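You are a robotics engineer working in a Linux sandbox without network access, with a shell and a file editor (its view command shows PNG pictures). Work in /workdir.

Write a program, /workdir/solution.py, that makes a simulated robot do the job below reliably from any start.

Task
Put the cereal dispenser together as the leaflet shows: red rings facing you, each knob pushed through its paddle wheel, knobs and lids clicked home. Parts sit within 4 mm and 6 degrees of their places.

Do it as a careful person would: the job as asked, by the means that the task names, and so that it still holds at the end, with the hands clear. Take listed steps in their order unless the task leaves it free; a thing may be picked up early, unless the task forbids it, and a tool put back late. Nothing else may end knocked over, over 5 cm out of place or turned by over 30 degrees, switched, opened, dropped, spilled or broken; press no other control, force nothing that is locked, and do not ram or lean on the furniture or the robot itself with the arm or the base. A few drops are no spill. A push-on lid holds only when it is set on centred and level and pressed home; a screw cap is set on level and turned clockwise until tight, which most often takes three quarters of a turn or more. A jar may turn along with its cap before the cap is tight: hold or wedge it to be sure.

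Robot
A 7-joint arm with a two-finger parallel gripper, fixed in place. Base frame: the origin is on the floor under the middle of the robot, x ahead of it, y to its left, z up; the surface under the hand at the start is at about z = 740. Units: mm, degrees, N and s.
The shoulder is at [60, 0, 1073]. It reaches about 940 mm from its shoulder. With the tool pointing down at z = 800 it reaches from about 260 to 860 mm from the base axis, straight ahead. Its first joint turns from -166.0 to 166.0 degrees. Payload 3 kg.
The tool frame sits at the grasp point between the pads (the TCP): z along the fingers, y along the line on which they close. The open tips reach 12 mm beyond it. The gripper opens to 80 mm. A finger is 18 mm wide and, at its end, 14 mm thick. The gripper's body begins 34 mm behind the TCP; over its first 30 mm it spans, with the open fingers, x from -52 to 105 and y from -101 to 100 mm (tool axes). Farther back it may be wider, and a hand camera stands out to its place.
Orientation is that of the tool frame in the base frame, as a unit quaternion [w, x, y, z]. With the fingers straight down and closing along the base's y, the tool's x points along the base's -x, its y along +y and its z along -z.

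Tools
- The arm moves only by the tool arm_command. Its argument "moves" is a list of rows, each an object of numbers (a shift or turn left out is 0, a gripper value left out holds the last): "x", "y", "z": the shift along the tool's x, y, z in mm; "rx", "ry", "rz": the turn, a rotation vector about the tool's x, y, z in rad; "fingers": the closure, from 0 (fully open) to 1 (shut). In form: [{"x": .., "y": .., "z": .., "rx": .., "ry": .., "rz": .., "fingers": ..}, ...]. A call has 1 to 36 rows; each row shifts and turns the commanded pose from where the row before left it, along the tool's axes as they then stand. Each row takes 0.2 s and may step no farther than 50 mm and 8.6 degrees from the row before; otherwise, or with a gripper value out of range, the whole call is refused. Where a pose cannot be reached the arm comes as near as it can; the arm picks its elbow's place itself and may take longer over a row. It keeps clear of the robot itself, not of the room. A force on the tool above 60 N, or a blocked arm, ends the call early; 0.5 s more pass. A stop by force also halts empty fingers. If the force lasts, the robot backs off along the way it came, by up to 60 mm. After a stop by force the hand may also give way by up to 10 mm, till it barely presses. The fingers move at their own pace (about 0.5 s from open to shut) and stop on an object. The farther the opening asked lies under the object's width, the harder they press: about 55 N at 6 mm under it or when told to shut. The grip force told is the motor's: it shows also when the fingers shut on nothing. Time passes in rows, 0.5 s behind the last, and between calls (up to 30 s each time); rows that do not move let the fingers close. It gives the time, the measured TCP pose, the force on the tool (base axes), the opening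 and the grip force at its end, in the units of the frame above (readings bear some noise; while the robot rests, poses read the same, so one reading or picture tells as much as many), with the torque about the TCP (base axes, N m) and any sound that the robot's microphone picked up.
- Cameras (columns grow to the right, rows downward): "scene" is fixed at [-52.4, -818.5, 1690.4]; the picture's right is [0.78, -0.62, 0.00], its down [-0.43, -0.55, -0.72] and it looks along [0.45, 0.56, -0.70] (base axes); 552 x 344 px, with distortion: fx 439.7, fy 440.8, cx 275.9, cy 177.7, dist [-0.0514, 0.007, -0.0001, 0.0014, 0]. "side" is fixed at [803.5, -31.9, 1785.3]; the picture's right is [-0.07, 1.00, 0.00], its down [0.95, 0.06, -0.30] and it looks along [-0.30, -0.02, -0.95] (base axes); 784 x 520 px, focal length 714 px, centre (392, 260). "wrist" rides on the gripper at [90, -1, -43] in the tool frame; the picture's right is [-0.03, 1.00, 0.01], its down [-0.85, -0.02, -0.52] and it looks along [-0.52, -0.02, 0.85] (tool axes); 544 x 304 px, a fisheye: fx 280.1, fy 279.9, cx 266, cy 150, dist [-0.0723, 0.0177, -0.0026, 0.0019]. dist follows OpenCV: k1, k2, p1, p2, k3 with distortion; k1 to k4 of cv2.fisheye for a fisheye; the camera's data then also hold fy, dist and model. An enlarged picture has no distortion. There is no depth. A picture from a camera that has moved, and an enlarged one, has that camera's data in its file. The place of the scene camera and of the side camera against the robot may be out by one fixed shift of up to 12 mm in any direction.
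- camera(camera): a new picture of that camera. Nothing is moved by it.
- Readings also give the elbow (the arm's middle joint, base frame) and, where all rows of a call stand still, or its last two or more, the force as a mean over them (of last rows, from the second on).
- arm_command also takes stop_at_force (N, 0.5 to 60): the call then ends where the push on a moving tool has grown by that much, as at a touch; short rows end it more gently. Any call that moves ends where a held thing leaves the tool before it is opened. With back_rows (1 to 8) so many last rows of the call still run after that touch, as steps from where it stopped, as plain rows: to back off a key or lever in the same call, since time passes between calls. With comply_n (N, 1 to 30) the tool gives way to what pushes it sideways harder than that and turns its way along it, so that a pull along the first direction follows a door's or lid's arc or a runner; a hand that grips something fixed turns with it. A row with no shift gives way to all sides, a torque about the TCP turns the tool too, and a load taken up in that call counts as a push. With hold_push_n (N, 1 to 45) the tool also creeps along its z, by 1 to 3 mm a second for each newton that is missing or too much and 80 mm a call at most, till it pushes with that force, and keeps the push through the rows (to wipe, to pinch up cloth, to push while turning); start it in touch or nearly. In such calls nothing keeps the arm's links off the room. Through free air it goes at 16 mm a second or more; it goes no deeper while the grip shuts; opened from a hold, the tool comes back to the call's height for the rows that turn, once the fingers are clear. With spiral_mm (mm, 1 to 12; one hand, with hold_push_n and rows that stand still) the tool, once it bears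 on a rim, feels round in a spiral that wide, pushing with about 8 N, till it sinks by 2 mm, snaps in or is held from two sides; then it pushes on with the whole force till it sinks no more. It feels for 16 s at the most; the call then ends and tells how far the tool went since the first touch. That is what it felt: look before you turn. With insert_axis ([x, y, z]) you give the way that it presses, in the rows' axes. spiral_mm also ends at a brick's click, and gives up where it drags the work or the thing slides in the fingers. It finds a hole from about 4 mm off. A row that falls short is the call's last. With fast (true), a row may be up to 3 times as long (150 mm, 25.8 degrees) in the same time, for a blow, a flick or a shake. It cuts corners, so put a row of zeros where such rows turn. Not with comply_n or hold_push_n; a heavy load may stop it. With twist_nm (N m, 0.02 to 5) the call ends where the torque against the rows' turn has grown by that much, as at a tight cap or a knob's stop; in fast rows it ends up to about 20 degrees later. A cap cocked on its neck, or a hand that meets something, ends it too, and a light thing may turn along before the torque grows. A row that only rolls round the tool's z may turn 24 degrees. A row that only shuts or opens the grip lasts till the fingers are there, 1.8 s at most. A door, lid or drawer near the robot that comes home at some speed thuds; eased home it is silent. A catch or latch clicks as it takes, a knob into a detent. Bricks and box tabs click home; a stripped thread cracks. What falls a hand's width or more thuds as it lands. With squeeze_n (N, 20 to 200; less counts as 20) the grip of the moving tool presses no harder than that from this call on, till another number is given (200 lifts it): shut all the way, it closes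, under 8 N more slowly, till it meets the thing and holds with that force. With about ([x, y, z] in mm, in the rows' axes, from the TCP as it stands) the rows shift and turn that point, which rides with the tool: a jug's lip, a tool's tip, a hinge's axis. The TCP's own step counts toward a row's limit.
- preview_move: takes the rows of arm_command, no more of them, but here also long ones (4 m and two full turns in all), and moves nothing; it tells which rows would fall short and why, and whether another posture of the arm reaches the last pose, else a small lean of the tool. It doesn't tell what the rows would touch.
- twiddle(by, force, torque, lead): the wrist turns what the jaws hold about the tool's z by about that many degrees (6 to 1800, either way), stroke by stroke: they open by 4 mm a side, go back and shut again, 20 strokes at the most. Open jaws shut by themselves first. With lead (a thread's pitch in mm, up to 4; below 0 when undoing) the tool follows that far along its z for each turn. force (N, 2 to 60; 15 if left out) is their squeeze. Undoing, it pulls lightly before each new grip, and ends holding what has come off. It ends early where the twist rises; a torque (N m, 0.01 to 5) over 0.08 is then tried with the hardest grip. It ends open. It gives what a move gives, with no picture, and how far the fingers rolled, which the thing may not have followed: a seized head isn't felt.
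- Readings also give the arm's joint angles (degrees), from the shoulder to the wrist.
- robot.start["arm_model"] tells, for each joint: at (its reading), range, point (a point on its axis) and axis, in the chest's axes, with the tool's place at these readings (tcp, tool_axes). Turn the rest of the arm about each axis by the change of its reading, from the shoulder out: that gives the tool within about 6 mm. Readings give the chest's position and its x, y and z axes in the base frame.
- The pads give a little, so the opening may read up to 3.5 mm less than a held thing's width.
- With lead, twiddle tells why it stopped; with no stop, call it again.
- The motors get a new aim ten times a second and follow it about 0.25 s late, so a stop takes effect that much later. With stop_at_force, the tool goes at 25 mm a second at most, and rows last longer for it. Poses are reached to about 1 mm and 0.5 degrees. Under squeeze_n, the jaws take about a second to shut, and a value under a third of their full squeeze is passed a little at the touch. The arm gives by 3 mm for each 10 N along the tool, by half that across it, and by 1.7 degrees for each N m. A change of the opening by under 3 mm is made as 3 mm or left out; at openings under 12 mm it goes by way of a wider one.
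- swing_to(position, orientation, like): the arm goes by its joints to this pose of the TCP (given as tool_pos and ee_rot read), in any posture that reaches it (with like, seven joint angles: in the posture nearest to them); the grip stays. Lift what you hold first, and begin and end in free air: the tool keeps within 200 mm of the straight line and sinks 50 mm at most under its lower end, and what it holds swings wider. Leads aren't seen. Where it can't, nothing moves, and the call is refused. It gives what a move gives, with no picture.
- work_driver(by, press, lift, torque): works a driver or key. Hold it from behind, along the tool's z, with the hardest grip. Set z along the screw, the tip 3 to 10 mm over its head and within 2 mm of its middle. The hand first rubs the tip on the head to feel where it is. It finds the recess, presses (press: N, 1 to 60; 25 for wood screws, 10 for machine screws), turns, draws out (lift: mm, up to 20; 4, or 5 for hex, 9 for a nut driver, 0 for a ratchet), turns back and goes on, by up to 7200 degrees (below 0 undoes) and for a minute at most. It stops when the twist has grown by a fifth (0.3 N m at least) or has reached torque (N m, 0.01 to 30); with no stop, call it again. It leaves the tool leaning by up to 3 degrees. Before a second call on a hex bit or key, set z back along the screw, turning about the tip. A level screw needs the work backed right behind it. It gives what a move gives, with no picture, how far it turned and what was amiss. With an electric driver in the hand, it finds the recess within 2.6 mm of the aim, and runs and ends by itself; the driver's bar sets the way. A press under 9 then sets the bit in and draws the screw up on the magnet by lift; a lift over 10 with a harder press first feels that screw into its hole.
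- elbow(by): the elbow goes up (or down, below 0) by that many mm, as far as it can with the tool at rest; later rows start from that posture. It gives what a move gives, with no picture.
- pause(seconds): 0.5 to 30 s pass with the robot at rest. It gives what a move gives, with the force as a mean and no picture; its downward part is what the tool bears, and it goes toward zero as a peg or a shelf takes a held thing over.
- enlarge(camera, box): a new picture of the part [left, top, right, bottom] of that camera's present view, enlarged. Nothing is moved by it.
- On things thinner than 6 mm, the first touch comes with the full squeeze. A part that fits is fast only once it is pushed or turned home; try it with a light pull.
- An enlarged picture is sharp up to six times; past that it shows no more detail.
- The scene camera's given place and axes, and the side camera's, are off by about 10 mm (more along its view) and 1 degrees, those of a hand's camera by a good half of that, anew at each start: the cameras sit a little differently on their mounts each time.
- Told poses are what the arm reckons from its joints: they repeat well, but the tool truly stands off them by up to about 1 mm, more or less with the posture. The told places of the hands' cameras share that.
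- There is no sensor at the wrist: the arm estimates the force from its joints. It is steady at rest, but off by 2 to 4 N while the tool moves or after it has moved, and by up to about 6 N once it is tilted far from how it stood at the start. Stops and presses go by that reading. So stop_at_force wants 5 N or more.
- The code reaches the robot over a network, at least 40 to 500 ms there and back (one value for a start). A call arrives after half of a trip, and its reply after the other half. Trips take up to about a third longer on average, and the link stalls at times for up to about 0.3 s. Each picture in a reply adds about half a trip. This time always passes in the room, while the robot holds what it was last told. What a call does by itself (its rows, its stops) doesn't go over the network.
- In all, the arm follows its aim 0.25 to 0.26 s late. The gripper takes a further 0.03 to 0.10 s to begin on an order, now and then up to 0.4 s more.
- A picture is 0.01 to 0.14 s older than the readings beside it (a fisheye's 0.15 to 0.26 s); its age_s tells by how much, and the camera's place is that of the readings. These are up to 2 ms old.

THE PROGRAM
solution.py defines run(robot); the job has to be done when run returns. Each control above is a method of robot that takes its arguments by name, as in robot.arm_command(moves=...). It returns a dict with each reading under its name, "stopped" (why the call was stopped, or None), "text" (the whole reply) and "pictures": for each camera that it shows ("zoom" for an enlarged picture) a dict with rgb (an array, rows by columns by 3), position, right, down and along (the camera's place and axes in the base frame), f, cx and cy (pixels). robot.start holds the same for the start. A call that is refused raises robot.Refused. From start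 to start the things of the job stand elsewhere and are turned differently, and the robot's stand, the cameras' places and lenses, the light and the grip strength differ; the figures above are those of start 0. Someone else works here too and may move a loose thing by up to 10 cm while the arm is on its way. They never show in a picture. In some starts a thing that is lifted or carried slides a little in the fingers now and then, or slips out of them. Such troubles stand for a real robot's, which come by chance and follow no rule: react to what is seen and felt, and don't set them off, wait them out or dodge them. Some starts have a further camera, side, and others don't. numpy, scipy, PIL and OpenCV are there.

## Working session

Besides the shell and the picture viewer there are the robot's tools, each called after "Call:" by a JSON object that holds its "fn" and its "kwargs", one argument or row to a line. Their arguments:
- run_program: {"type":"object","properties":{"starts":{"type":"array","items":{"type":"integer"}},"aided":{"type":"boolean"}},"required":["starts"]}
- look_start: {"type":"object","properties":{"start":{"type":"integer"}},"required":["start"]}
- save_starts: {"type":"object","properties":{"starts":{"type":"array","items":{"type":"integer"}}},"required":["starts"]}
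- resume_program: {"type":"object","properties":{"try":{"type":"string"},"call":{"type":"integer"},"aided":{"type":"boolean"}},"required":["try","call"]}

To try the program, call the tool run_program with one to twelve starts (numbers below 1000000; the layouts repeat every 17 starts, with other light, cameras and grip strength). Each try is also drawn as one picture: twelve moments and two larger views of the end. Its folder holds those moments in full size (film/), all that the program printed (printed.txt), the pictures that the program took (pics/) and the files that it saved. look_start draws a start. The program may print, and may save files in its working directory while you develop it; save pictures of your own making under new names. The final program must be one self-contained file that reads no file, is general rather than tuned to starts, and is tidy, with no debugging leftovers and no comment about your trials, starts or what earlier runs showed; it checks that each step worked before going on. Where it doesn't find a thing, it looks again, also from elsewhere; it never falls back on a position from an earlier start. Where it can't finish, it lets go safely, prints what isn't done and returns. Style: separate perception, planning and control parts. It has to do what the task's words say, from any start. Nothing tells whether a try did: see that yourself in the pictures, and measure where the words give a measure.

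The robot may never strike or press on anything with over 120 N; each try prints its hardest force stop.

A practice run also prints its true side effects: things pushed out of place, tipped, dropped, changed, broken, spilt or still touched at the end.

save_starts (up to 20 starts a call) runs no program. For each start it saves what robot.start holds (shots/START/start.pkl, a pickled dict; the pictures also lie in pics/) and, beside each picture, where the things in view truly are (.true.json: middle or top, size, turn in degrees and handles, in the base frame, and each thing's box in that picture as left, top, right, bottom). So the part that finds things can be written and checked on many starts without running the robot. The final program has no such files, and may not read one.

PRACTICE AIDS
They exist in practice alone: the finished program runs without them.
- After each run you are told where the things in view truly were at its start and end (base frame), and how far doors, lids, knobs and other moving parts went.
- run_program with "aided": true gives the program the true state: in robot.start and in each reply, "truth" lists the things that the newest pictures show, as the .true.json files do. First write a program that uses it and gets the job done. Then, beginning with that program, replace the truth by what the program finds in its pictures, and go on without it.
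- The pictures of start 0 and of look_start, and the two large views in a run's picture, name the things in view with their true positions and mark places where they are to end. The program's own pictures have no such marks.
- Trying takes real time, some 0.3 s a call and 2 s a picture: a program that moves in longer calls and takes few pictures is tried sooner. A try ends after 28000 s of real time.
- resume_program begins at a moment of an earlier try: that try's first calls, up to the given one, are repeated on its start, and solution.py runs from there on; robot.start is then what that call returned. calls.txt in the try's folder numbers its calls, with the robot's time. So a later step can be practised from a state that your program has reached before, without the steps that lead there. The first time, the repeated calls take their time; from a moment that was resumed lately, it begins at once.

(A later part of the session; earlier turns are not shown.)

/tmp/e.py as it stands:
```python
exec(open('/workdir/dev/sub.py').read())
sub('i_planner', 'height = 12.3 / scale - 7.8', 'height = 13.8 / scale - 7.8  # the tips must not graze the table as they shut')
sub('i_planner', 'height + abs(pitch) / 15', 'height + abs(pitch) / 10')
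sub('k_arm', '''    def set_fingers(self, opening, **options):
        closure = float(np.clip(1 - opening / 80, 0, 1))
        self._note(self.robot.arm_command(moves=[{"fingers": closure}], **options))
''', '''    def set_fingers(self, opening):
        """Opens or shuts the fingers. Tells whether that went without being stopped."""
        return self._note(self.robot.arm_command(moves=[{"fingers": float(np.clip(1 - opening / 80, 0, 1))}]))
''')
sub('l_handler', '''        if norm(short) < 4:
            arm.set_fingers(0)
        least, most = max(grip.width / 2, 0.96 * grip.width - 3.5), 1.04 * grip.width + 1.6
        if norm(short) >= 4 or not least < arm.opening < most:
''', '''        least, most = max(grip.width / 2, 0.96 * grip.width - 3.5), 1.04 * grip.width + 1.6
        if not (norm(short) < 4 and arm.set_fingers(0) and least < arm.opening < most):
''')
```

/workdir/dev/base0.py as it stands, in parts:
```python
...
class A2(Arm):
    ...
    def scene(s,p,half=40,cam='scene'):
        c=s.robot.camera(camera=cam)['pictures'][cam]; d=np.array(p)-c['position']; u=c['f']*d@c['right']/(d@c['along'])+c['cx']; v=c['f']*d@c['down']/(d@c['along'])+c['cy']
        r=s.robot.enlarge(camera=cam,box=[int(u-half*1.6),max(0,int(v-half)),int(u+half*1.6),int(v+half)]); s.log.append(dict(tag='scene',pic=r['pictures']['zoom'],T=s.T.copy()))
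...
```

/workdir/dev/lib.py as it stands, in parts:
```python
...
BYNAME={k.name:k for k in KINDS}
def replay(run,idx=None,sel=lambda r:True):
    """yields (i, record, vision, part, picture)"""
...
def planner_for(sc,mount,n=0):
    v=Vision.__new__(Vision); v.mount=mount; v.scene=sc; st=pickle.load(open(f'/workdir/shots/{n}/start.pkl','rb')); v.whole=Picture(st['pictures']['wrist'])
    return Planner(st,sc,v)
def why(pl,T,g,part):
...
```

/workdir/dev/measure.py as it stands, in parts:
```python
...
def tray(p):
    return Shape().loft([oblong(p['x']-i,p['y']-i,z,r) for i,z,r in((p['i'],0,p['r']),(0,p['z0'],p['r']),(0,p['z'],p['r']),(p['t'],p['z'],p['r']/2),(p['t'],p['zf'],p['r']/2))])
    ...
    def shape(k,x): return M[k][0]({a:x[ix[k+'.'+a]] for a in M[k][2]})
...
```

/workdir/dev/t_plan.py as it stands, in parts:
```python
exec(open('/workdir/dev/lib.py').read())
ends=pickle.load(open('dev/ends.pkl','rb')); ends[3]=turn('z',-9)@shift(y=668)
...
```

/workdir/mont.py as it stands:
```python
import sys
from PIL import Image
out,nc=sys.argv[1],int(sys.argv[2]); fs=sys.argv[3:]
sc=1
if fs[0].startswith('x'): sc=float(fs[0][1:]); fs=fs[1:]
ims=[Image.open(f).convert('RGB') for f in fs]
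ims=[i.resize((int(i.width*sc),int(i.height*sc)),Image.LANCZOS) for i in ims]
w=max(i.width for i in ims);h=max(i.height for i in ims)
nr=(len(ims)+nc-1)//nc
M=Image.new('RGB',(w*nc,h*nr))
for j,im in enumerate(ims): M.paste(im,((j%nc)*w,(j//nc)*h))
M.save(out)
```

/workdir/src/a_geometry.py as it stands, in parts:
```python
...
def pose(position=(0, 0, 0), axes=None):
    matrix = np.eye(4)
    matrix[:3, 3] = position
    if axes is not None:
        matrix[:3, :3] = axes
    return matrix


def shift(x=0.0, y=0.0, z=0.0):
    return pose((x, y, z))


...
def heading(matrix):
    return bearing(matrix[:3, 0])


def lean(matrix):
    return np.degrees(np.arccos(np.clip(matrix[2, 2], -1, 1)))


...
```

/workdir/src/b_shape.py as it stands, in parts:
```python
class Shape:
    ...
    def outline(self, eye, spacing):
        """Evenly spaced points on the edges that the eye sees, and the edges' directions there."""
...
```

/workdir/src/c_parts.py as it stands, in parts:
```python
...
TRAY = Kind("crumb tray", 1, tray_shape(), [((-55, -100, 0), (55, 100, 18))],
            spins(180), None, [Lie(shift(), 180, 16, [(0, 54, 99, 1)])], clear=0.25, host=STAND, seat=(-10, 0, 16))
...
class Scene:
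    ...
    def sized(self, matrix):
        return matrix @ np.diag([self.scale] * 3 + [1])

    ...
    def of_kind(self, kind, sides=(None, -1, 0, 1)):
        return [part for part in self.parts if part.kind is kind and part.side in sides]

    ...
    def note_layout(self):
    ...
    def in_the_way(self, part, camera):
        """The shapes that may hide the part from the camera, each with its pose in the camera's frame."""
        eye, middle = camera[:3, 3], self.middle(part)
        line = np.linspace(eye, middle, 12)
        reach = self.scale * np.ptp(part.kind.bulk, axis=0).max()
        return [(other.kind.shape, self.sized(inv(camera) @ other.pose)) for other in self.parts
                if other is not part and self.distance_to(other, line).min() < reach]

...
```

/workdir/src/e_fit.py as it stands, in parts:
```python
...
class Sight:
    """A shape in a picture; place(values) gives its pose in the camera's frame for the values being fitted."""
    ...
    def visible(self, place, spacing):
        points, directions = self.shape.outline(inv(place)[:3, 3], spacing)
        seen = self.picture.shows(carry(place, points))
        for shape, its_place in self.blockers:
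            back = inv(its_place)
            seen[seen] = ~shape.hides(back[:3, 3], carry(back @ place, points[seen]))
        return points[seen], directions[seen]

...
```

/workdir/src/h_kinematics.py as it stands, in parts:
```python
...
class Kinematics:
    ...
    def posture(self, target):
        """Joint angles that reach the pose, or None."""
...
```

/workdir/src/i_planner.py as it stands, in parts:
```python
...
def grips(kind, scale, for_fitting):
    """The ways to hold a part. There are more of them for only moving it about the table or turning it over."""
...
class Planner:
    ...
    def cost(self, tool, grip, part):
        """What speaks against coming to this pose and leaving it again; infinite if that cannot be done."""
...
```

View /workdir/runs/040_start121/film.png

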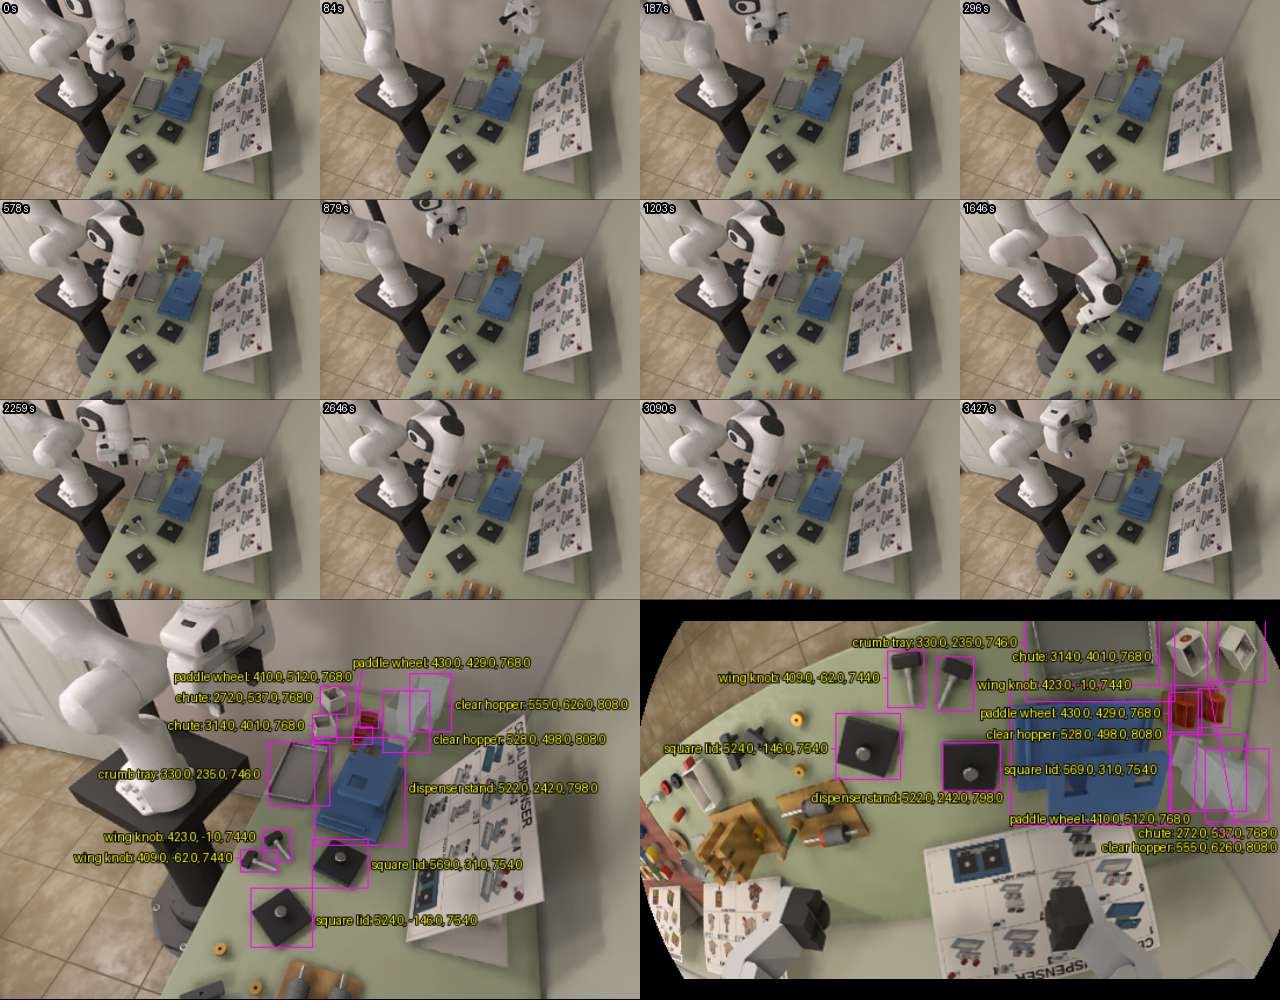

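```bash
cd /workdir && cat > dev/sub.py <<'EOF'
import os
def _p(p): return p if os.path.exists(p) else f'/workdir/src/{p}.py'
def sub(p,a,b,n=1):
    p=_p(p); s=open(p).read(); assert a in s,(p,a); open(p,'w').write(s.replace(a,b) if n==0 else s.replace(a,b,n))
def between(p,a,b,new):
    p=_p(p); s=open(p).read(); i=s.index(a); j=s.index(b,i+1); open(p,'w').write(s[:i]+new+s[j:])
EOF
python /tmp/e.py; diff -r src old/src_040 | head -40
cat > /tmp/t121.py <<'EOF'
exec(open('/workdir/dev/lib.py').read())
recs=list(replay('040_start121',idx=[47]))
i,r,v,part,p=recs[0]; sc=v.scene; print(r['kind'],sc.scale,sc.table)
for q in sc.parts: print(q.kind.name,q.pose[:3,3],round(heading(q.pose)),q.side)
sc.note_layout()
pl=planner_for(sc,v.mount); tray=sc.of_kind(TRAY)[0]
for g in grips(TRAY,sc.scale,False):
    for s in TRAY.spins:
        T=tray.pose@s@g.tool
        print(T[:3,3],round(heading(T)),round(lean(T)),why(pl,T,g,tray),pl.cost(T,g,tray),pl.kinematics.posture(T))
seat=sc.seat(TRAY,0)@shift(-50)
for g in grips(TRAY,sc.scale,True):
    T=seat@g.tool; print('give',T[:3,3],why(pl,T,g,tray),pl.cost(T,g,tray))
EOF
python /tmp/t121.py
```

```text
diff -r src/i_planner.py old/src_040/i_planner.py
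37c37
<         height = 13.8 / scale - 7.8  # the tips must not graze the table as they shut
---
>         height = 12.3 / scale - 7.8
39c39
<         others = [grip((x, 0, height + abs(pitch) / 10), yaw, pitch, width) for (x, width), (yaw, pitch) in
---
>         others = [grip((x, 0, height + abs(pitch) / 15), yaw, pitch, width) for (x, width), (yaw, pitch) in
diff -r src/k_arm.py old/src_040/k_arm.py
73,75c73,75
<     def set_fingers(self, opening):
<         """Opens or shuts the fingers. Tells whether that went without being stopped."""
<         return self._note(self.robot.arm_command(moves=[{"fingers": float(np.clip(1 - opening / 80, 0, 1))}]))
---
>     def set_fingers(self, opening, **options):
>         closure = float(np.clip(1 - opening / 80, 0, 1))
>         self._note(self.robot.arm_command(moves=[{"fingers": closure}], **options))
diff -r src/l_handler.py old/src_040/l_handler.py
106a107,108
>         if norm(short) < 4:
>             arm.set_fingers(0)
108c110
<         if not (norm(short) < 4 and arm.set_fingers(0) and least < arm.opening < most):
---
>         if norm(short) >= 4 or not least < arm.opening < most:
wing knob 1.0722952213041703 736.2450240406282
stand [521.74 241.31 736.25] 8 0
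hopper [528.15 497.82 735.78] -2 None
hopper [554.49 625.49 736.28] 8 None
chute [271.53 537.22 735.59] -29 None
chute [313.85 401.07 735.96] 44 None
paddle wheel [409.67 512.27 768.4 ] 14 None
paddle wheel [429.69 428.92 768.23] 14 None
lid [568.45  31.62 736.25] 89 None
lid [ 523.58 -145.25  736.07] 67 None
crumb tray [330.2  234.38 736.25] 15 None
wing knob [377.9  -64.87 745.53] 5 None
wing knob [393.66  12.06 746.01] 55 None
[329.03 124.48 756.08] -165 170 ok inf [  58.03   22.3   -17.54  152.13  139.75    3.18 -112.63]
[331.37 344.28 756.08] 15 170 body-chute+fing-chute inf [  49.76   24.77    1.67  140.86   13.32   23.04 -156.57]
[318.68 121.66 756.08] -165 180 ok inf [ 38.94  18.27   3.65 161.96  80.47  -1.16 -53.31]
[341.71 347.1  756.08] 15 180 body-chute+block-chute+fing-chute inf [  50.96   24.78    0.    144.63    0.02   10.59 -144.29]
[314.54 120.53 756.08] -165 172 ok inf [ 23.06  13.85   3.29 168.37   7.53   5.7    3.51]
[345.85 348.23 756.08] 15 172 body-chute+block-chute+fing-chute inf [  61.78   25.9   -10.71  147.2    -9.67    0.91 -133.21]
[273.43 328.5  756.08] -165 170 body-chute+block-chute inf [ 51.43  22.96  -4.2  148.04 -80.63   3.75 112.78]
[386.96 140.26 756.08] 15 170 cam-stand inf [  22.79   18.39    0.62  154.89    4.25   16.66 -176.03]
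[263.09 325.68 756.08] -165 180 body-chute+block-chute inf [ 58.06  20.36   0.01 155.74   0.02   3.89  42.81]
[397.31 143.08 756.08] 15 180 cam-stand inf [  23.     19.32    0.01  158.67    0.01    2.01 -172.24]
[258.95 324.55 756.08] -165 172 body-chute+block-chute inf [ 56.54  20.03   3.   152.37  18.94  14.12  25.53]
[401.45 144.21 756.08] 15 172 cam-stand inf [  26.02   21.55   -1.19  161.45    4.74  -10.93 -175.02]
[357.99 132.37 756.08] -165 150 ok 2.341856848485504 [ 22.29  21.28   0.37 146.65   5.34  41.98   2.5 ]
[302.4  336.39 756.08] 15 150 body-chute inf [  52.23   23.11    1.08  143.87 -121.08   21.5   -23.19]
[302.4  336.39 756.08] -165 150 body-chute+block-chute+fing-chute inf [ 47.68  27.96   1.58 132.91  21.52  46.74  15.34]
[357.99 132.37 756.08] 15 150 ok inf [109.18  43.6  -54.93 158.33 157.73  28.71  75.62]
give [445.83 124.47 773.24] ok 3.943726279721247
give [435.21 123.05 773.24] ok 1.4894862235867232
give [430.95 122.48 773.24] ok 3.926845073495648
give [417.76 334.06 773.24] ok 6.1524199837603
give [407.13 332.63 773.24] ok 1.7720479943135126
give [402.88 332.06 773.24] ok 4.5006187577325605
```

```bash
cd /workdir && sed -n 515,560p runs/040_start119/log.txt | cut -c1-170; grep -n 'id lid' runs/040_start119/log.txt | tail -30 | cut -c1-60 | tr '\n' ';'
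```

```text
  657 t1262 travel/swing swing  [607.3, -46.1, 1129.5] F [0.0, 0.0, -0.7] w 33.7  
  658 t1264 install arm_c  [607.3, -45.9, 1129.5] F [0.0, 0.0, -0.7] w 79.9  
== lid -1
  659 t1266 fetch/pick arm_c  [607.3, -45.9, 1129.5] F [-0.1, -0.2, -0.8] w 79.9  
  660 t1269 travel/swing swing  [594.6, -352.7, 1002.0] F [-0.1, 0.5, 0.4] w 79.9  
  661 t1276 hover/travel arm_c stop12 [595.0, -352.9, 851.1] F [-1.3, -0.2, 1.9] w 79.9  
    o145 lid sup 0.82 [-0.5 -0.6 -0.2  0.   0.  -0. ] at [ 595.8 -339.6  739.9] -5.9
  665 t1280 fetch/pick arm_c  [595.0, -353.0, 851.4] F [-1.3, -0.2, 2.0] w 33.1  
  666 t1282 pick/creep arm_c stop8 [595.1, -353.2, 806.9] F [-0.4, 0.1, 2.4] w 33.1  
    o146 lid sup 0.79 [-0.1 -0.1  0.3  0.   0.   0. ] at [ 595.7 -339.7  740.3] -5.9
  669 t1288 fetch/pick arm_c stop8 [596.7, -339.8, 770.3] F [-0.5, 0.0, 1.2] w 33.1  
  670 t1290 fetch/pick arm_c  [596.7, -340.1, 769.8] F [-0.1, 0.0, 2.4] w 21.6  
  671 t1291 pick/back_off arm_c  [596.0, -340.3, 814.9] F [-1.5, -0.9, -1.6] w 21.6  
  672 t1295 bring/travel arm_c  [596.3, -341.3, 1084.8] F [-0.9, -0.8, 0.1] w 0.0  heard: thud | stopped in row 10: the held thing left the tool; the commanded pose is no
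!! SETBACK travel/check_hold the lid slipped out of the fingers
  673 t1297 empty_hand arm_c  [596.2, -341.3, 1084.8] F [-0.9, -1.0, -0.2] w 34.0  
  674 t1298 empty_hand/back_off arm_c  [594.9, -355.0, 1122.3] F [-0.7, -0.7, -0.5] w 34.0  
  675 t1299 empty_hand arm_c  [595.0, -354.9, 1122.4] F [-0.9, -0.7, -0.4] w 34.0  
  676 t1301 take_stock/find_stand_again arm_c  [595.0, -354.9, 1122.4] F [-1.1, -0.7, -0.5] w 79.6  
  677 t1304 travel/swing swing  [455.9, -81.6, 1109.5] F [0.1, 0.0, 1.1] w 79.6  
    o147 stand sup 0.43 [-0.1  0.3  0.   0.   0.   0.2] at [ 598.6 -101.9  740.1] -5.7
  681 t1312 travel/swing swing  [574.8, -156.0, 1179.3] F [-1.3, 0.3, -0.2] w 79.6  
    o148 hopper sup 0.50 [-2.5 -1.5  1.4 -0.9  1.9 -0.6] at [ 593.8 -160.3  889.5] -6.3
  684 t1316 travel/swing swing  [580.3, -211.3, 1090.6] F [0.4, 0.3, 1.2] w 79.6  
  687 t1322 travel/swing swing  [502.7, -320.3, 1030.9] F [1.1, 0.0, 0.7] w 79.6  
    o150 lid sup 0.32 [ 0.  0. -0.  0. -0.  0.] at [ 543.8 -295.1  725.3] 82.9
   id lid False lie 0 lean 18 floor -15
  690 t1326 find_parts/survey arm_c  [502.8, -320.0, 1030.8] F [0.9, -0.2, 0.6] w 14.2  
  691 t1328 travel/swing swing  [512.3, -298.1, 1091.5] F [-0.2, 0.7, -0.5] w 14.2  
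  694 t1333 travel/swing swing  [653.1, 196.2, 1091.3] F [-0.5, 0.8, -1.0] w 14.2  
  695 t1337 look_at/travel arm_c stop12 [661.1, 241.7, 1091.1] F [-0.3, -1.3, 0.2] w 14.2  
  698 t1340 look_at/travel arm_c  [652.1, 196.3, 1091.4] F [-0.4, 2.4, -0.4] w 14.2  
  699 t1342 travel/swing swing  [511.0, 181.8, 1092.1] F [1.3, 0.6, 0.3] w 14.2  
  702 t1346 travel/swing swing  [357.7, 161.1, 1088.4] F [1.4, 0.3, -0.8] w 14.2  
  705 t1351 travel/swing swing  [372.3, -92.6, 1083.1] F [0.6, 0.8, -0.1] w 14.2  
  708 t1355 travel/swing swing  [353.7, -304.9, 1091.3] F [0.3, 0.6, -1.3] w 14.2  
  711 t1359 travel/swing swing  [514.0, -298.2, 1091.2] F [0.0, -0.5, 0.1] w 14.2  
  714 t1366 travel/swing swing  [752.8, -265.9, 1030.4] F [-0.6, -0.5, 0.7] w 14.2  
  717 t1372 travel/swing swing  [678.4, -346.4, 1029.9] F [0.4, -0.9, -0.5] w 14.2  
    o152 lid sup 0.23 [ 0.  0.  0.  0.  0. -0.] at [ 751.3 -359.6  739.8] -3.8
   id lid False lie 0 lean 0 floor -0
  720 t1378 travel/swing swing  [504.5, -148.1, 1091.2] F [2.0, -1.2, -0.4] w 14.2  
  723 t1384 travel/swing swing  [430.3, -259.3, 1030.8] F [1.3, 0.0, 0.4] w 14.2  
    o154 lid sup 0.26 [ 0. -0.  0.  0.  0.  0.] at [ 523.8 -277.3  741.1] 79.3
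   id lid False lie 0 lean 0 floor 1
  726 t1391 travel/swing swing  [485.0, -448.0, 1030.2] F [-0.3, 0.9, -0.3] w 14.2  
123:   id lid True lie 0 lean 0 floor 0;213:   id lid True lie 0 lean 0 floor -1;217:   id lid True lie 0 lean 0 floor 0;541:   id lid False lie 0 lean 18 floor -15;555:   id lid False lie 0 lean 0 floor -0;559:   id lid False lie 0 lean 0 floor 1;563:   id lid False lie 0 lean 0 floor -1;571:   id lid False lie 0 lean 0 floor -1;588:   id lid False lie 0 lean 0 floor 0;592:   id lid False lie 0 lean 0 floor 0;596:   id lid False lie 0 lean 0 floor 0;604:   id lid False lie 0 lean 0 floor -1;610:   id lid False lie 0 lean 0 floor -0;622:   id lid False lie 0 lean 0 floor -1;626:   id lid False lie 0 lean 0 floor 0;634:   id lid False lie 0 lean 0 floor -1;640:   id lid False lie 0 lean 0 floor 1;662:   id lid False lie 0 lean 0 floor 1;668:   id lid False lie 0 lean 0 floor -1;672:   id lid False lie 0 lean 0 floor 18;678:   id lid False lie 0 lean 0 floor -2;682:   id lid False lie 0 lean 0 floor -1;697:   id lid False lie 0 lean 29 floor 18;703:   id lid False lie 0 lean 0 floor -1;707:   id lid False lie 0 lean 0 floor 17;711:   id lid False lie 0 lean 0 floor -1;722:   id lid False lie 0 lean 0 floor 0;730:   id lid False lie 0 lean 0 floor -1;736:   id lid False lie 0 lean 0 floor -2;743:   id lid False lie 0 lean 7 floor 9;
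```

View /workdir/runs/040_start119/film.png

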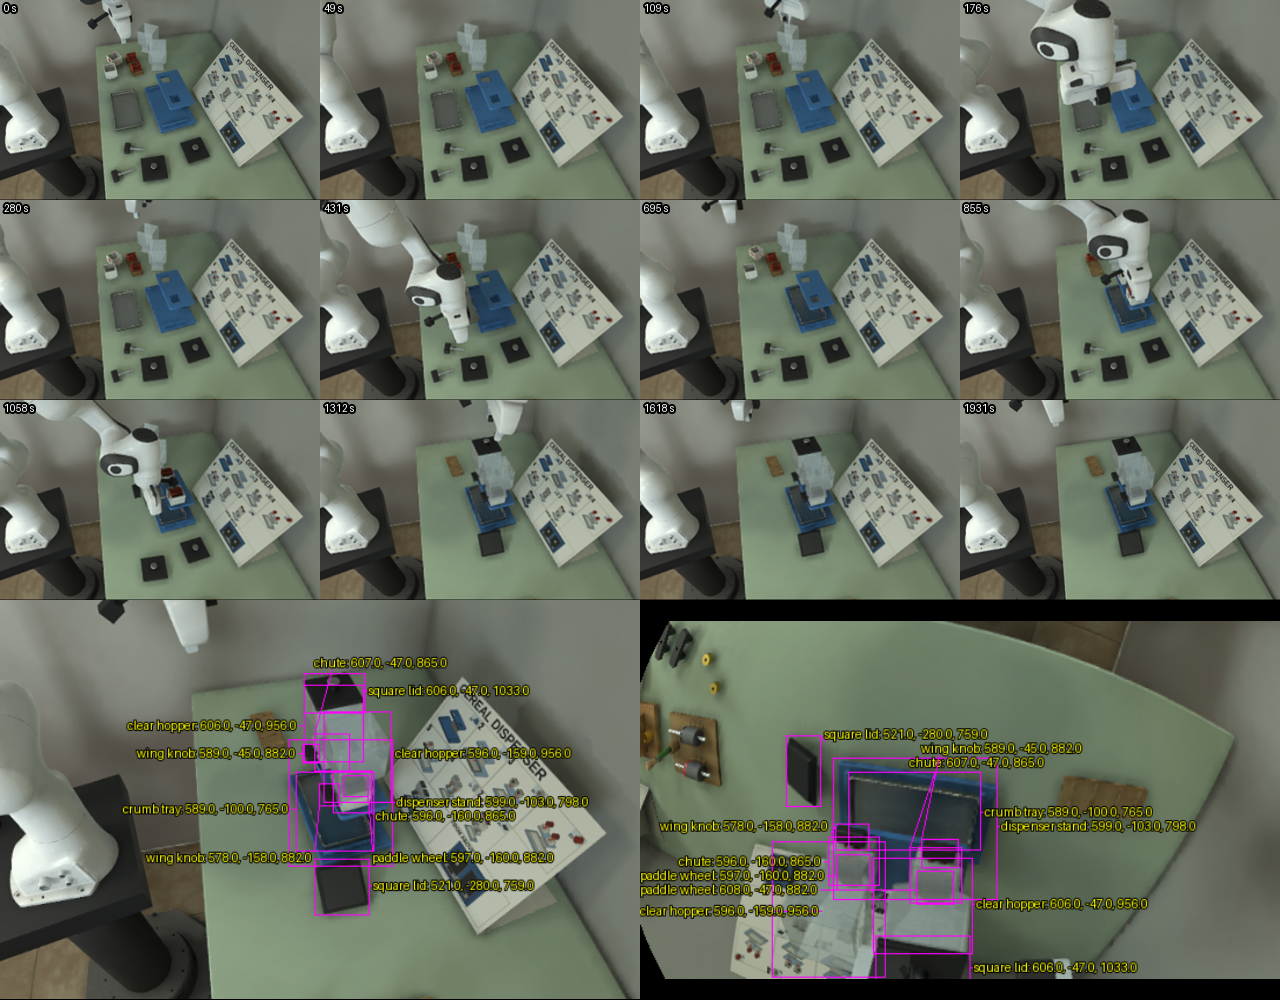

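View /workdir/runs/040_start120/film.png

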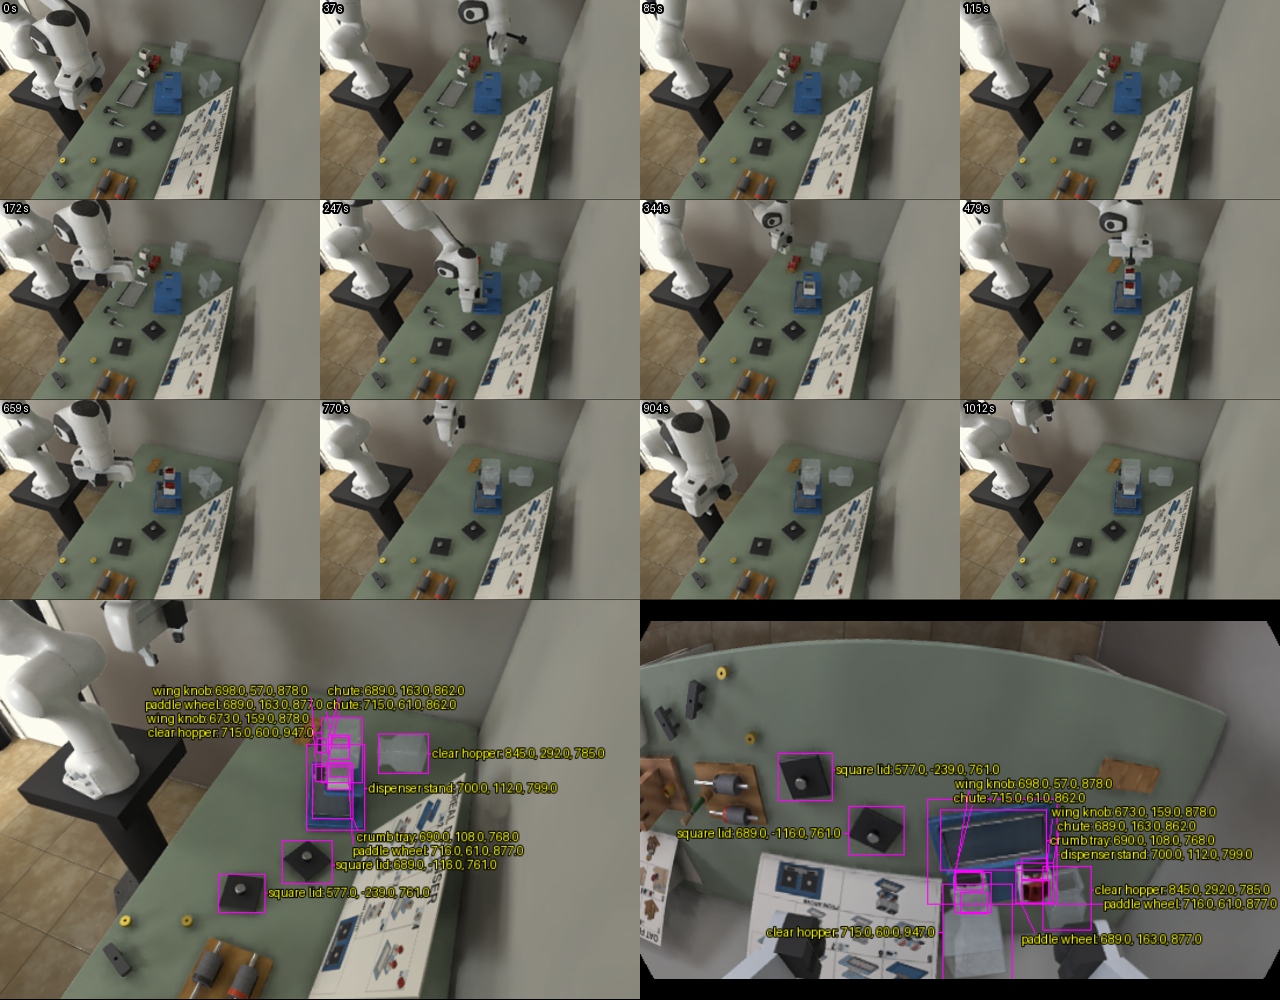

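```bash
cd /workdir && sed -n 283,289p runs/040_start120/log.txt | cut -c1-200; grep -n ' o[0-9]* hopper' runs/040_start120/log.txt | tail -3 | cut -c1-150; echo; grep -h -B1 'slipped' runs/0[2-4]*/log.txt | grep -v '^--' | cut -c1-95 | paste - - | sed 's/F \[.*!! SETBACK//' | cut -c1-150 | awk '!s[$0]++' | head -40
```

```text
  355 t604 fetch/pick arm_c  [677.0, 396.3, 854.7] F [-0.1, 1.1, 0.6] w 2.8  
  356 t606 pick/back_off arm_c  [676.5, 396.3, 899.7] F [0.2, 1.8, -2.7] w 2.8  
  357 t608 bring/travel arm_c  [676.5, 395.7, 1020.3] F [3.0, 0.5, -2.7] w 2.8  
  358 t609 bring/travel arm_c  [675.4, 366.9, 1019.4] F [1.7, 2.9, -2.9] w 2.8  
  359 t611 travel/swing swing  [749.8, 153.0, 1039.9] F [0.1, -0.8, -0.4] w 0.0  stopped: the held thing left the tool; the commanded pose is now the measur
!! SETBACK swing/check_hold the hopper slipped out of the fingers
  360 t612 empty_hand arm_c  [748.4, 161.7, 1038.8] F [0.1, 1.5, -0.4] w 16.9  
433:    o126 hopper sup 0.57 [ 0. -0. -0.  0. -0.  0.] at [727.9 182.2 723.9] 17.2
451:    o132 hopper sup 0.73 [ 0.3 -0.5  0.7 -0.   0.1  0. ] at [714.3  60.7 884. ] 13.9
454:    o134 hopper sup 0.57 [-0.  0.  0. -0. -0.  0.] at [727.9 182.4 723.9] 17.1

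  492 t621 bring/travel swing  [673.8, 227.9, 936.6]  bring/travel the paddle wheel slipped out of the fingers
  462 t832 put_down arm_c  [718.0, 514.0, 904.7]  put_down the hopper slipped out of the fingers
  356 t476 bring/travel arm_c  [689.3, -116.4, 1055.7]  travel/check_hold the lid slipped out of the fingers
  174 t279 pick/rise arm_c  [342.5, 496.2, 841.3]  rise/check_hold the chute slipped out of the fingers
  300 t463 pick/rise arm_c  [370.5, 575.1, 842.0]  rise/check_hold the chute slipped out of the fingers
  355 t652 bring/travel arm_c  [534.2, -51.2, 1044.3]  travel/check_hold the lid slipped out of the fingers
  235 t397 hover/travel arm_c  [572.7, 362.5, 964.4]  travel/check_hold the hopper slipped out of the fingers
  182 t279 bring/travel arm_c  [376.0, 368.9, 907.4]  travel/check_hold the paddle wheel slipped out of the fingers
  174 t269 bring/travel arm_c  [583.5, 487.8, 931.6]  travel/check_hold the chute slipped out of the fingers
  160 t247 fetch/_p arm_c  [460.4, 257.1, 898.5]  _p/check_hold the chute slipped out of the fingers
  273 t417 pick/back_off arm_c  [417.5, 179.3, 835.3]  back_off/check_hold the chute slipped out of the fingers
  226 t416 pick/back_off arm_c  [313.5, 400.9, 835.5]  back_off/check_hold the chute slipped out of the fingers
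  315 t580 fetch/_p arm_c  [313.0, 401.2, 912.7]  _p/check_hold the chute slipped out of the fingers
  198 t344 fetch/_p arm_c  [543.8, 341.5, 904.3]  _p/check_hold the chute slipped out of the fingers
  221 t334 fetch/_p arm_c  [641.2, 117.7, 989.8]  _p/check_hold the hopper slipped out of the fingers
  259 t454 fetch/_p arm_c  [711.2, 413.6, 942.4]  _p/check_hold the hopper slipped out of the fingers
  154 t264 bring/travel arm_c  [304.1, 290.0, 839.7]  travel/check_hold the chute slipped out of the fingers
  268 t453 pick/back_off arm_c  [339.7, 328.5, 825.8]  back_off/check_hold the chute slipped out of the fingers
  130 t220 put_down/creep arm_c stop8 [527.2, 124.0, 910.5]  creep/check_hold the stand slipped out of the fingers
  401 t636 pick/back_off arm_c  [714.4, 432.2, 894.3]  back_off/check_hold the hopper slipped out of the fingers
  480 t908 pick/back_off arm_c  [715.1, 519.2, 910.3]  back_off/check_hold the hopper slipped out of the fingers
  286 t522 bring/travel arm_c  [387.6, 451.3, 818.9]  travel/check_hold the paddle wheel slipped out of the fingers
  552 t1027 bring/travel arm_c  [623.1, -204.4, 1051.6]  travel/check_hold the lid slipped out of the fingers
  426 t731 pick/back_off arm_c  [421.6, -345.3, 820.2]  back_off/check_hold the lid slipped out of the fingers
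  221 t436 bring/travel arm_c  [526.0, 166.1, 956.0]  travel/check_hold the paddle wheel slipped out of the fingers
  625 t1276 bring/travel arm_c  [434.0, -68.6, 1022.4]  travel/check_hold the hopper slipped out of the fingers
  405 t766 pick/back_off arm_c  [509.2, -117.4, 817.2]  back_off/check_hold the lid slipped out of the fingers
  282 t566 travel/swing swing  [466.4, 371.1, 876.0]  swing/check_hold the chute slipped out of the fingers
  394 t814 pick/back_off arm_c  [404.9, 449.2, 831.9]  back_off/check_hold the chute slipped out of the fingers
  376 t669 travel/swing swing  [391.3, -326.4, 837.2]  swing/check_hold the wing knob slipped out of the fingers
  672 t1295 bring/travel arm_c  [596.3, -341.3, 1084.8]  travel/check_hold the lid slipped out of the fingers
  359 t611 travel/swing swing  [749.8, 153.0, 1039.9]  swing/check_hold the hopper slipped out of the fingers
  416 t600 pick/back_off arm_c  [615.0, -188.8, 821.0]  back_off/check_hold the lid slipped out of the fingers
  488 t709 bring/travel arm_c  [617.0, -185.9, 982.0]  travel/check_hold the lid slipped out of the fingers
```

```bash
cd /workdir && sed -n 296,339p runs/040_start120/log.txt | grep -v swing | cut -c1-130; python mont.py /tmp/m.png 2 x0.7 runs/040_start120/o133.jpg runs/040_start120/o134.jpg
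```

```text
    o76 hopper sup 0.53 [-0. -0.  0.  0. -0.  0.] at [701.3 186.3 731.3] 18.6
   id hopper True lie 0 lean 12 floor -14
    o78 hopper sup 0.71 [ 0. -0.  0.  0.  0. -0.] at [900.6 198.  745.3] 39.5
   id hopper True lie 0 lean 0 floor -0
    o80 lid sup 0.60 [ 0. -0.  0.  0.  0. -0.] at [ 689.1 -115.7  745. ] 59.8
   id lid True lie 0 lean 0 floor -0
    o82 lid sup 0.59 [-0. -0.  0.  0.  0. -0.] at [ 576.4 -238.2  745. ] 99.1
   id lid True lie 0 lean 0 floor -0
== hopper -1
  392 t670 fetch/pick arm_c  [472.9, -248.2, 1033.7] F [-1.3, 2.4, 0.5] w 79.9  
    o83 hopper sup 0.62 [ 0.1 -0.1 -0.6  0.   0.   0.1] at [900.8 197.9 744.7] 39.6
  397 t677 fetch/pick arm_c  [864.6, 219.2, 942.7] F [-0.6, 0.3, -1.1] w 16.9  
  398 t680 pick/creep arm_c stop8 [864.4, 219.4, 898.1] F [0.7, 1.2, -0.7] w 16.9  
    o84 hopper sup 0.63 [ 0.3  0.2 -0.8  0.   0.  -0.1] at [900.9 198.3 743.9] 39.5
  401 t686 fetch/pick arm_c stop8 [872.2, 224.6, 858.5] F [-0.3, 1.2, -0.2] w 16.9  
  402 t687 fetch/pick arm_c  [872.2, 224.5, 858.3] F [-0.7, 1.3, -0.4] w 2.8  
  403 t688 pick/back_off arm_c  [871.8, 224.9, 903.5] F [1.0, 1.8, -3.1] w 2.8  
    o85 chute sup 0.76 [-0.5  0.2  0.1  0.   0.  -0.2] at [714.   61.4 834. ] 14.0
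    o86 hopper* sup 0.53 [-0.   0.2 -0.9 -0.2  0.1 -0.3] at [714.2  -7.7 938.3] 14.7
    o87 hopper* sup 0.53 [ 0.2  0.3 -0.9 -0.2  0.1 -0.5] at [714.2  -7.6 938.4] 14.9
  408 t698 lower/creep arm_c stop8 [699.9, 97.3, 1032.4] F [-0.5, 0.4, -0.9] w 2.8  
  409 t700 hold_at/creep arm_c stop8 [700.3, 97.6, 1012.9] F [1.5, 1.0, -1.3] w 2.8  
    o88 hopper* sup 0.42 [-0.1 -0.2  0.8 -0.1 -0.2  0.2] at [715.7  61.9 898.2] 14.0
    o89 hopper* sup 0.42 [-0.1 -0.2  1.  -0.  -0.2  0.3] at [715.8  61.8 898.1] 13.9
  412 t703 hold_at/creep arm_c stop8 [699.3, 97.2, 1013.9] F [1.0, 1.8, -1.7] w 2.8  
  413 t704 lower/set_in arm_c  [699.4, 97.5, 1012.1] F [0.7, 1.9, -1.7] w 2.8  
  414 t706 lower/set_in arm_c stop12 comp3 [700.3, 97.4, 996.9] F [-1.4, 0.6, 3.0] w 2.8  
  415 t708 fit_hopper/release arm_c  [700.3, 97.4, 996.9] F [-0.3, 0.2, -1.9] w 16.8  
  416 t710 install/back_off arm_c  [690.9, 95.4, 1032.1] F [3.0, 2.3, 0.7] w 16.8  
  417 t711 hover/travel arm_c  [691.4, 95.1, 1061.8] F [1.2, 4.3, -1.4] w 16.8  
  419 t713 install arm_c  [691.4, 95.4, 1080.9] F [0.9, 3.0, 0.0] w 79.8  
    o90 hopper sup 0.57 [-0.4 -0.4  0.1  0.1  0.3 -0. ] at [713.7  61.  883.4] 14.0
== hopper 1
!! SETBACK install/fetch the hopper cannot be reached
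```

View /tmp/m.png

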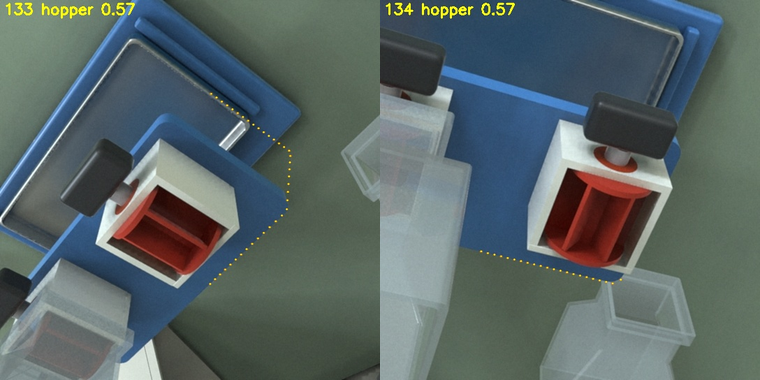

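```bash
cd /workdir; cat src/e_fit.py; sed -n '/def stands_out/,/^$/p' src/d_picture.py; sed -n '/^class Shape/,$p' src/b_shape.py | grep -n 'def \|"""'
```

```text
@dataclass
class Sight:
    """A shape in a picture; place(values) gives its pose in the camera's frame for the values being fitted."""
    picture: Picture
    shape: Shape
    place: object
    blockers: list  # other shapes, each with its pose in the camera's frame

    def visible(self, place, spacing):
        points, directions = self.shape.outline(inv(place)[:3, 3], spacing)
        seen = self.picture.shows(carry(place, points))
        for shape, its_place in self.blockers:
            back = inv(its_place)
            seen[seen] = ~shape.hides(back[:3, 3], carry(back @ place, points[seen]))
        return points[seen], directions[seen]

    def measure(self, values, spread, share):
        """Searches for edges across the outline, as far as that share of the spread can move it.

        Gives, in strides of the search: each point's motion per unit of spread, and its edges with their clarity.
        """
        place, project = self.place(values), self.picture.project
        corners = self.shape.triangles.reshape(-1, 3)
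        pixel = norm(carry(place, corners.mean(0))) / self.picture.focal
        points, directions = self.visible(place, max(3 * pixel, np.ptp(corners, axis=0).max() / 70))
        if len(points) < 8:
            return None
        pixels = project(carry(place, points))
        normals = unit(project(carry(place, points + 0.1 * directions)) - pixels)[:, ::-1] * (1, -1)
        moved = [project(carry(self.place(values + step), points)) - pixels for step in np.diag(spread) / 100]
        motion = 100 * np.einsum("kij,ij->ik", np.array(moved), normals)
        reach = 2.2 * share * np.percentile(norm(motion, axis=1), 80)
        stride = round(max(1.0, 0.22 / pixel, reach / 16), 1)
        offsets, clarity = self.picture.edges_across(pixels, normals, reach, stride)
        return motion / stride, offsets / stride, clarity


def agreement(offsets, clarity, predicted, width):
    return (clarity * np.exp(-0.5 * ((offsets - predicted[..., None]) / width) ** 2)).max(-1)


def settle(motion, offsets, clarity, step, so_far, widths):
    """Least squares that weighs each edge by how well it already agrees; values are in units of the spread."""
    for width in widths:
        misses = offsets - (motion @ step)[:, None]
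        weights = clarity * np.exp(-0.5 * (misses / width) ** 2)
        weights /= (weights.sum(1, keepdims=True) + 0.15) * 6 * width ** 2
        stiffness = motion.T @ (motion * weights.sum(1)[:, None]) + np.eye(len(step))
        step = step + np.linalg.solve(stiffness, motion.T @ (weights * misses).sum(1) - so_far - step)
    return step


def likely_steps(motion, offsets, clarity, share):
    """Out of many trial steps, the few that put most of the outline on edges."""
    thin = slice(None, None, max(1, len(motion) // 250))
    motion, offsets, clarity = motion[thin], offsets[thin], clarity[thin]
    trials = share * np.random.default_rng(0).standard_normal((3000, motion.shape[1]))
    table = agreement(offsets, clarity, np.arange(-25.0, 26)[:, None], 1.8)
    cells = np.clip(np.rint(trials @ motion.T).astype(int) + 25, 0, 50)
    return trials[np.argsort(-np.take_along_axis(table, cells, 0).mean(1))[:8]]


def fit(sights, spread):
    """The values, each expected within its spread of zero, that lay the shapes on the pictures' edges.

    With them comes their support: the mean clarity of the edges under the fitted outline. It is less where the
    edges of one direction are missing, as they are for a part that was slid along its own side.
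    """
    spread = np.asarray(spread, float)
    so_far = np.zeros(len(spread))
    for share in (1.0, 0.3, 0.08, 0.0):
        measured = [found for sight in sights if (found := sight.measure(so_far * spread, spread, share))]
        if not measured:
            return 0 * spread, 0.0
        motion, offsets, clarity = map(np.concatenate, zip(*measured))
        starts = [0 * spread, *(likely_steps(motion, offsets, clarity, share) if share > 0.1 else [])]
        steps = [settle(motion, offsets, clarity, start, so_far, (2.2, 1.8, 1.5, 1.2, 1, 1, 1)) for start in starts]
        supports = [agreement(offsets, clarity, motion @ step, 1.2).mean() for step in steps]
        best = np.argmax([support - 0.002 * norm(so_far + step) ** 2 for support, step in zip(supports, steps)])
        so_far = so_far + steps[best]
    agreed = agreement(offsets, clarity, motion @ steps[best], 1.2)
    ways = (motion[:, :2] / spread[:2] @ circle(1, 0)[:, :2].T) ** 2
    return so_far * spread, min(supports[best], 1.5 * np.min(agreed @ ways / (ways.sum(0) + 1e-9)))


    def stands_out(self, shape, place, tint):
        """How much more of a tint the clearest part of a shape has than its surroundings."""
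        inside, near = (self.area(shape, place, margin) & (self.free > 0) for margin in (0, 15))
        if not (inside.any() and (near ^ inside).any()):
            return 0.0
        tinted = np.log(cv2.blur(self.rgb, (5, 5)) + 25.0) @ tint
        return np.percentile(tinted[inside], 85) - np.median(tinted[near ^ inside])

2:    """A body of flat faces, which tells where a camera sees its outline, creases and marks."""
4:    def __init__(self):
9:    def loft(self, rings, place=np.eye(4), creases=True):
10:        """Adds the closed skin over rings of points that run anticlockwise, from the outside's bottom up."""
28:    def mark(self, ring, place=np.eye(4)):
29:        """Adds a closed line drawn on a face; it shows from the side on which it runs anticlockwise."""
36:    def without_edges(self):
37:        """Makes what is there so far only hide things."""
41:    def _add(self, edges, sharp):
45:    def outline(self, eye, spacing):
46:        """Evenly spaced points on the edges that the eye sees, and the edges' directions there."""
58:    def hides(self, eye, points):
59:        """Which of the points lie behind the body."""
68:def oblong(half_x, half_y, z, corner=0.0):
69:    """A level rectangle, with round corners if a radius is given."""
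77:def circle(radius, z, sides=32):
82:def squares(*profile):
86:def circles(*profile):
90:def slab(half_x, half_y, bottom, top, corner=0.0):
94:def pillow(half_x, half_y, bottom, top, radius):
95:    """A box with all its edges rounded."""
```

```bash
cd /workdir && cat > /tmp/vs.py <<'EOF'
exec(open('/workdir/dev/lib.py').read())
import os,collections
S=collections.defaultdict(list)
for run in sorted(glob.glob('runs/040*')):
    run=os.path.basename(run)
    for i,r,v,part,p in replay(run,sel=lambda r:r['sup']>BYNAME[r['kind']].clear):
        part.pose=r['found']; cam=p.tool@v.mount; pl=v.scene.sized(inv(cam)@part.pose)
        n=len(Sight(p,part.kind.shape,None,v.scene.in_the_way(part,cam)).visible(pl,3)[0]); m=len(part.kind.shape.outline(inv(pl)[:3,3],3)[0])
        S[part.kind.name,r['where'].split('/')[-1] if 'sight' not in r['where'] else r['where'].split('/')[0]].append((n/m,run[9:],i))
for k in sorted(S):
    a=sorted(S[k]); print(k,len(a),' '.join(f'{x:.2f}@{r}.{i}' for x,r,i in a[:3]),f'med {a[len(a)//2][0]:.2f}')
print([(round(x,2),i) for x,r,i in S['hopper','confirm'] if r=='120'])
EOF
python /tmp/vs.py | cut -c1-400
```

```text
('chute', 'bring') 90 0.31@119.88 0.32@119.87 0.32@119.79 med 0.71
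('chute', 'confirm') 76 1.00@119.4 1.00@119.5 1.00@119.6 med 1.00
('chute', 'hold_at') 36 0.31@119.89 0.31@119.90 0.32@119.81 med 0.46
('chute', 'install') 18 0.88@120.41 0.88@124.47 0.88@120.33 med 1.00
('chute', 'pick') 37 1.00@119.51 1.00@119.76 1.00@119.77 med 1.00
('crumb tray', 'confirm') 38 1.00@119.16 1.00@119.17 1.00@119.41 med 1.00
('crumb tray', 'install') 9 1.00@119.50 1.00@120.25 1.00@123.25 med 1.00
('crumb tray', 'pick') 22 0.23@119.48 0.41@128.23 0.44@124.23 med 0.63
('crumb tray', 'put_down') 2 0.14@124.24 0.20@124.25 med 0.20
('hopper', 'bring') 49 0.49@119.125 0.49@119.126 0.52@135.84 med 0.64
('hopper', 'confirm') 102 0.22@120.94 0.22@120.102 0.22@120.110 med 1.00
('hopper', 'hold_at') 34 0.49@119.127 0.49@119.128 0.51@135.86 med 0.63
('hopper', 'install') 17 0.83@123.98 0.98@130.85 0.98@130.93 med 1.00
('hopper', 'pick') 39 0.71@119.123 0.82@123.91 0.84@135.81 med 0.94
('hopper', 'put_down') 2 0.63@134.82 0.63@134.83 med 0.63
('hopper', 'sits') 11 1.00@119.148 1.00@119.178 1.00@120.92 med 1.00
('lid', 'bring') 30 0.55@135.98 0.56@128.98 0.56@119.141 med 0.65
('lid', 'confirm') 120 0.23@119.203 0.41@119.204 1.00@119.12 med 1.00
('lid', 'hold_at') 30 0.55@119.143 0.56@128.100 0.56@119.144 med 0.65
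('lid', 'pick') 36 0.85@119.146 0.91@128.96 0.94@135.96 med 1.00
('paddle wheel', 'bring') 36 0.18@119.95 0.18@119.96 0.19@119.103 med 0.57
('paddle wheel', 'confirm') 76 1.00@119.8 1.00@119.9 1.00@119.10 med 1.00
('paddle wheel', 'hold_at') 36 0.18@119.97 0.18@119.105 0.18@119.98 med 0.57
('paddle wheel', 'install') 18 0.60@120.49 0.63@119.107 0.63@134.79 med 0.65
('paddle wheel', 'pick') 36 0.72@119.101 0.73@119.93 0.86@135.51 med 1.00
('stand', 'bring') 18 0.47@124.42 0.48@131.36 0.54@128.36 med 0.69
('stand', 'find_stand_again') 23 0.56@131.106 0.57@131.90 0.57@120.91 med 0.64
('stand', 'fit_tray') 9 0.16@128.24 0.20@123.24 0.21@130.24 med 0.22
('stand', 'pick') 3 0.94@134.48 1.00@134.22 1.00@134.47 med 1.00
('stand', 'put_down') 2 0.71@134.49 0.72@134.50 med 0.72
('wing knob', 'bring') 36 0.62@119.111 0.62@119.112 0.62@119.118 med 0.84
('wing knob', 'confirm') 178 1.00@119.18 1.00@119.19 1.00@119.20 med 1.00
('wing knob', 'hold_at') 36 0.62@119.121 0.63@119.113 0.63@119.114 med 0.82
('wing knob', 'pick') 138 0.84@121.54 0.84@121.119 0.84@121.261 med 1.00
('wing knob', 'put_down') 98 0.21@121.55 0.21@121.56 0.21@121.120 med 0.56
[(1.0, 0), (1.0, 1), (1.0, 2), (1.0, 3), (0.43, 75), (0.28, 76), (1.0, 77), (1.0, 78), (0.37, 93), (0.22, 94), (0.36, 101), (0.22, 102), (0.36, 109), (0.22, 110), (0.36, 117), (0.22, 118), (0.36, 125), (0.22, 126), (0.37, 133), (0.22, 134)]
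```

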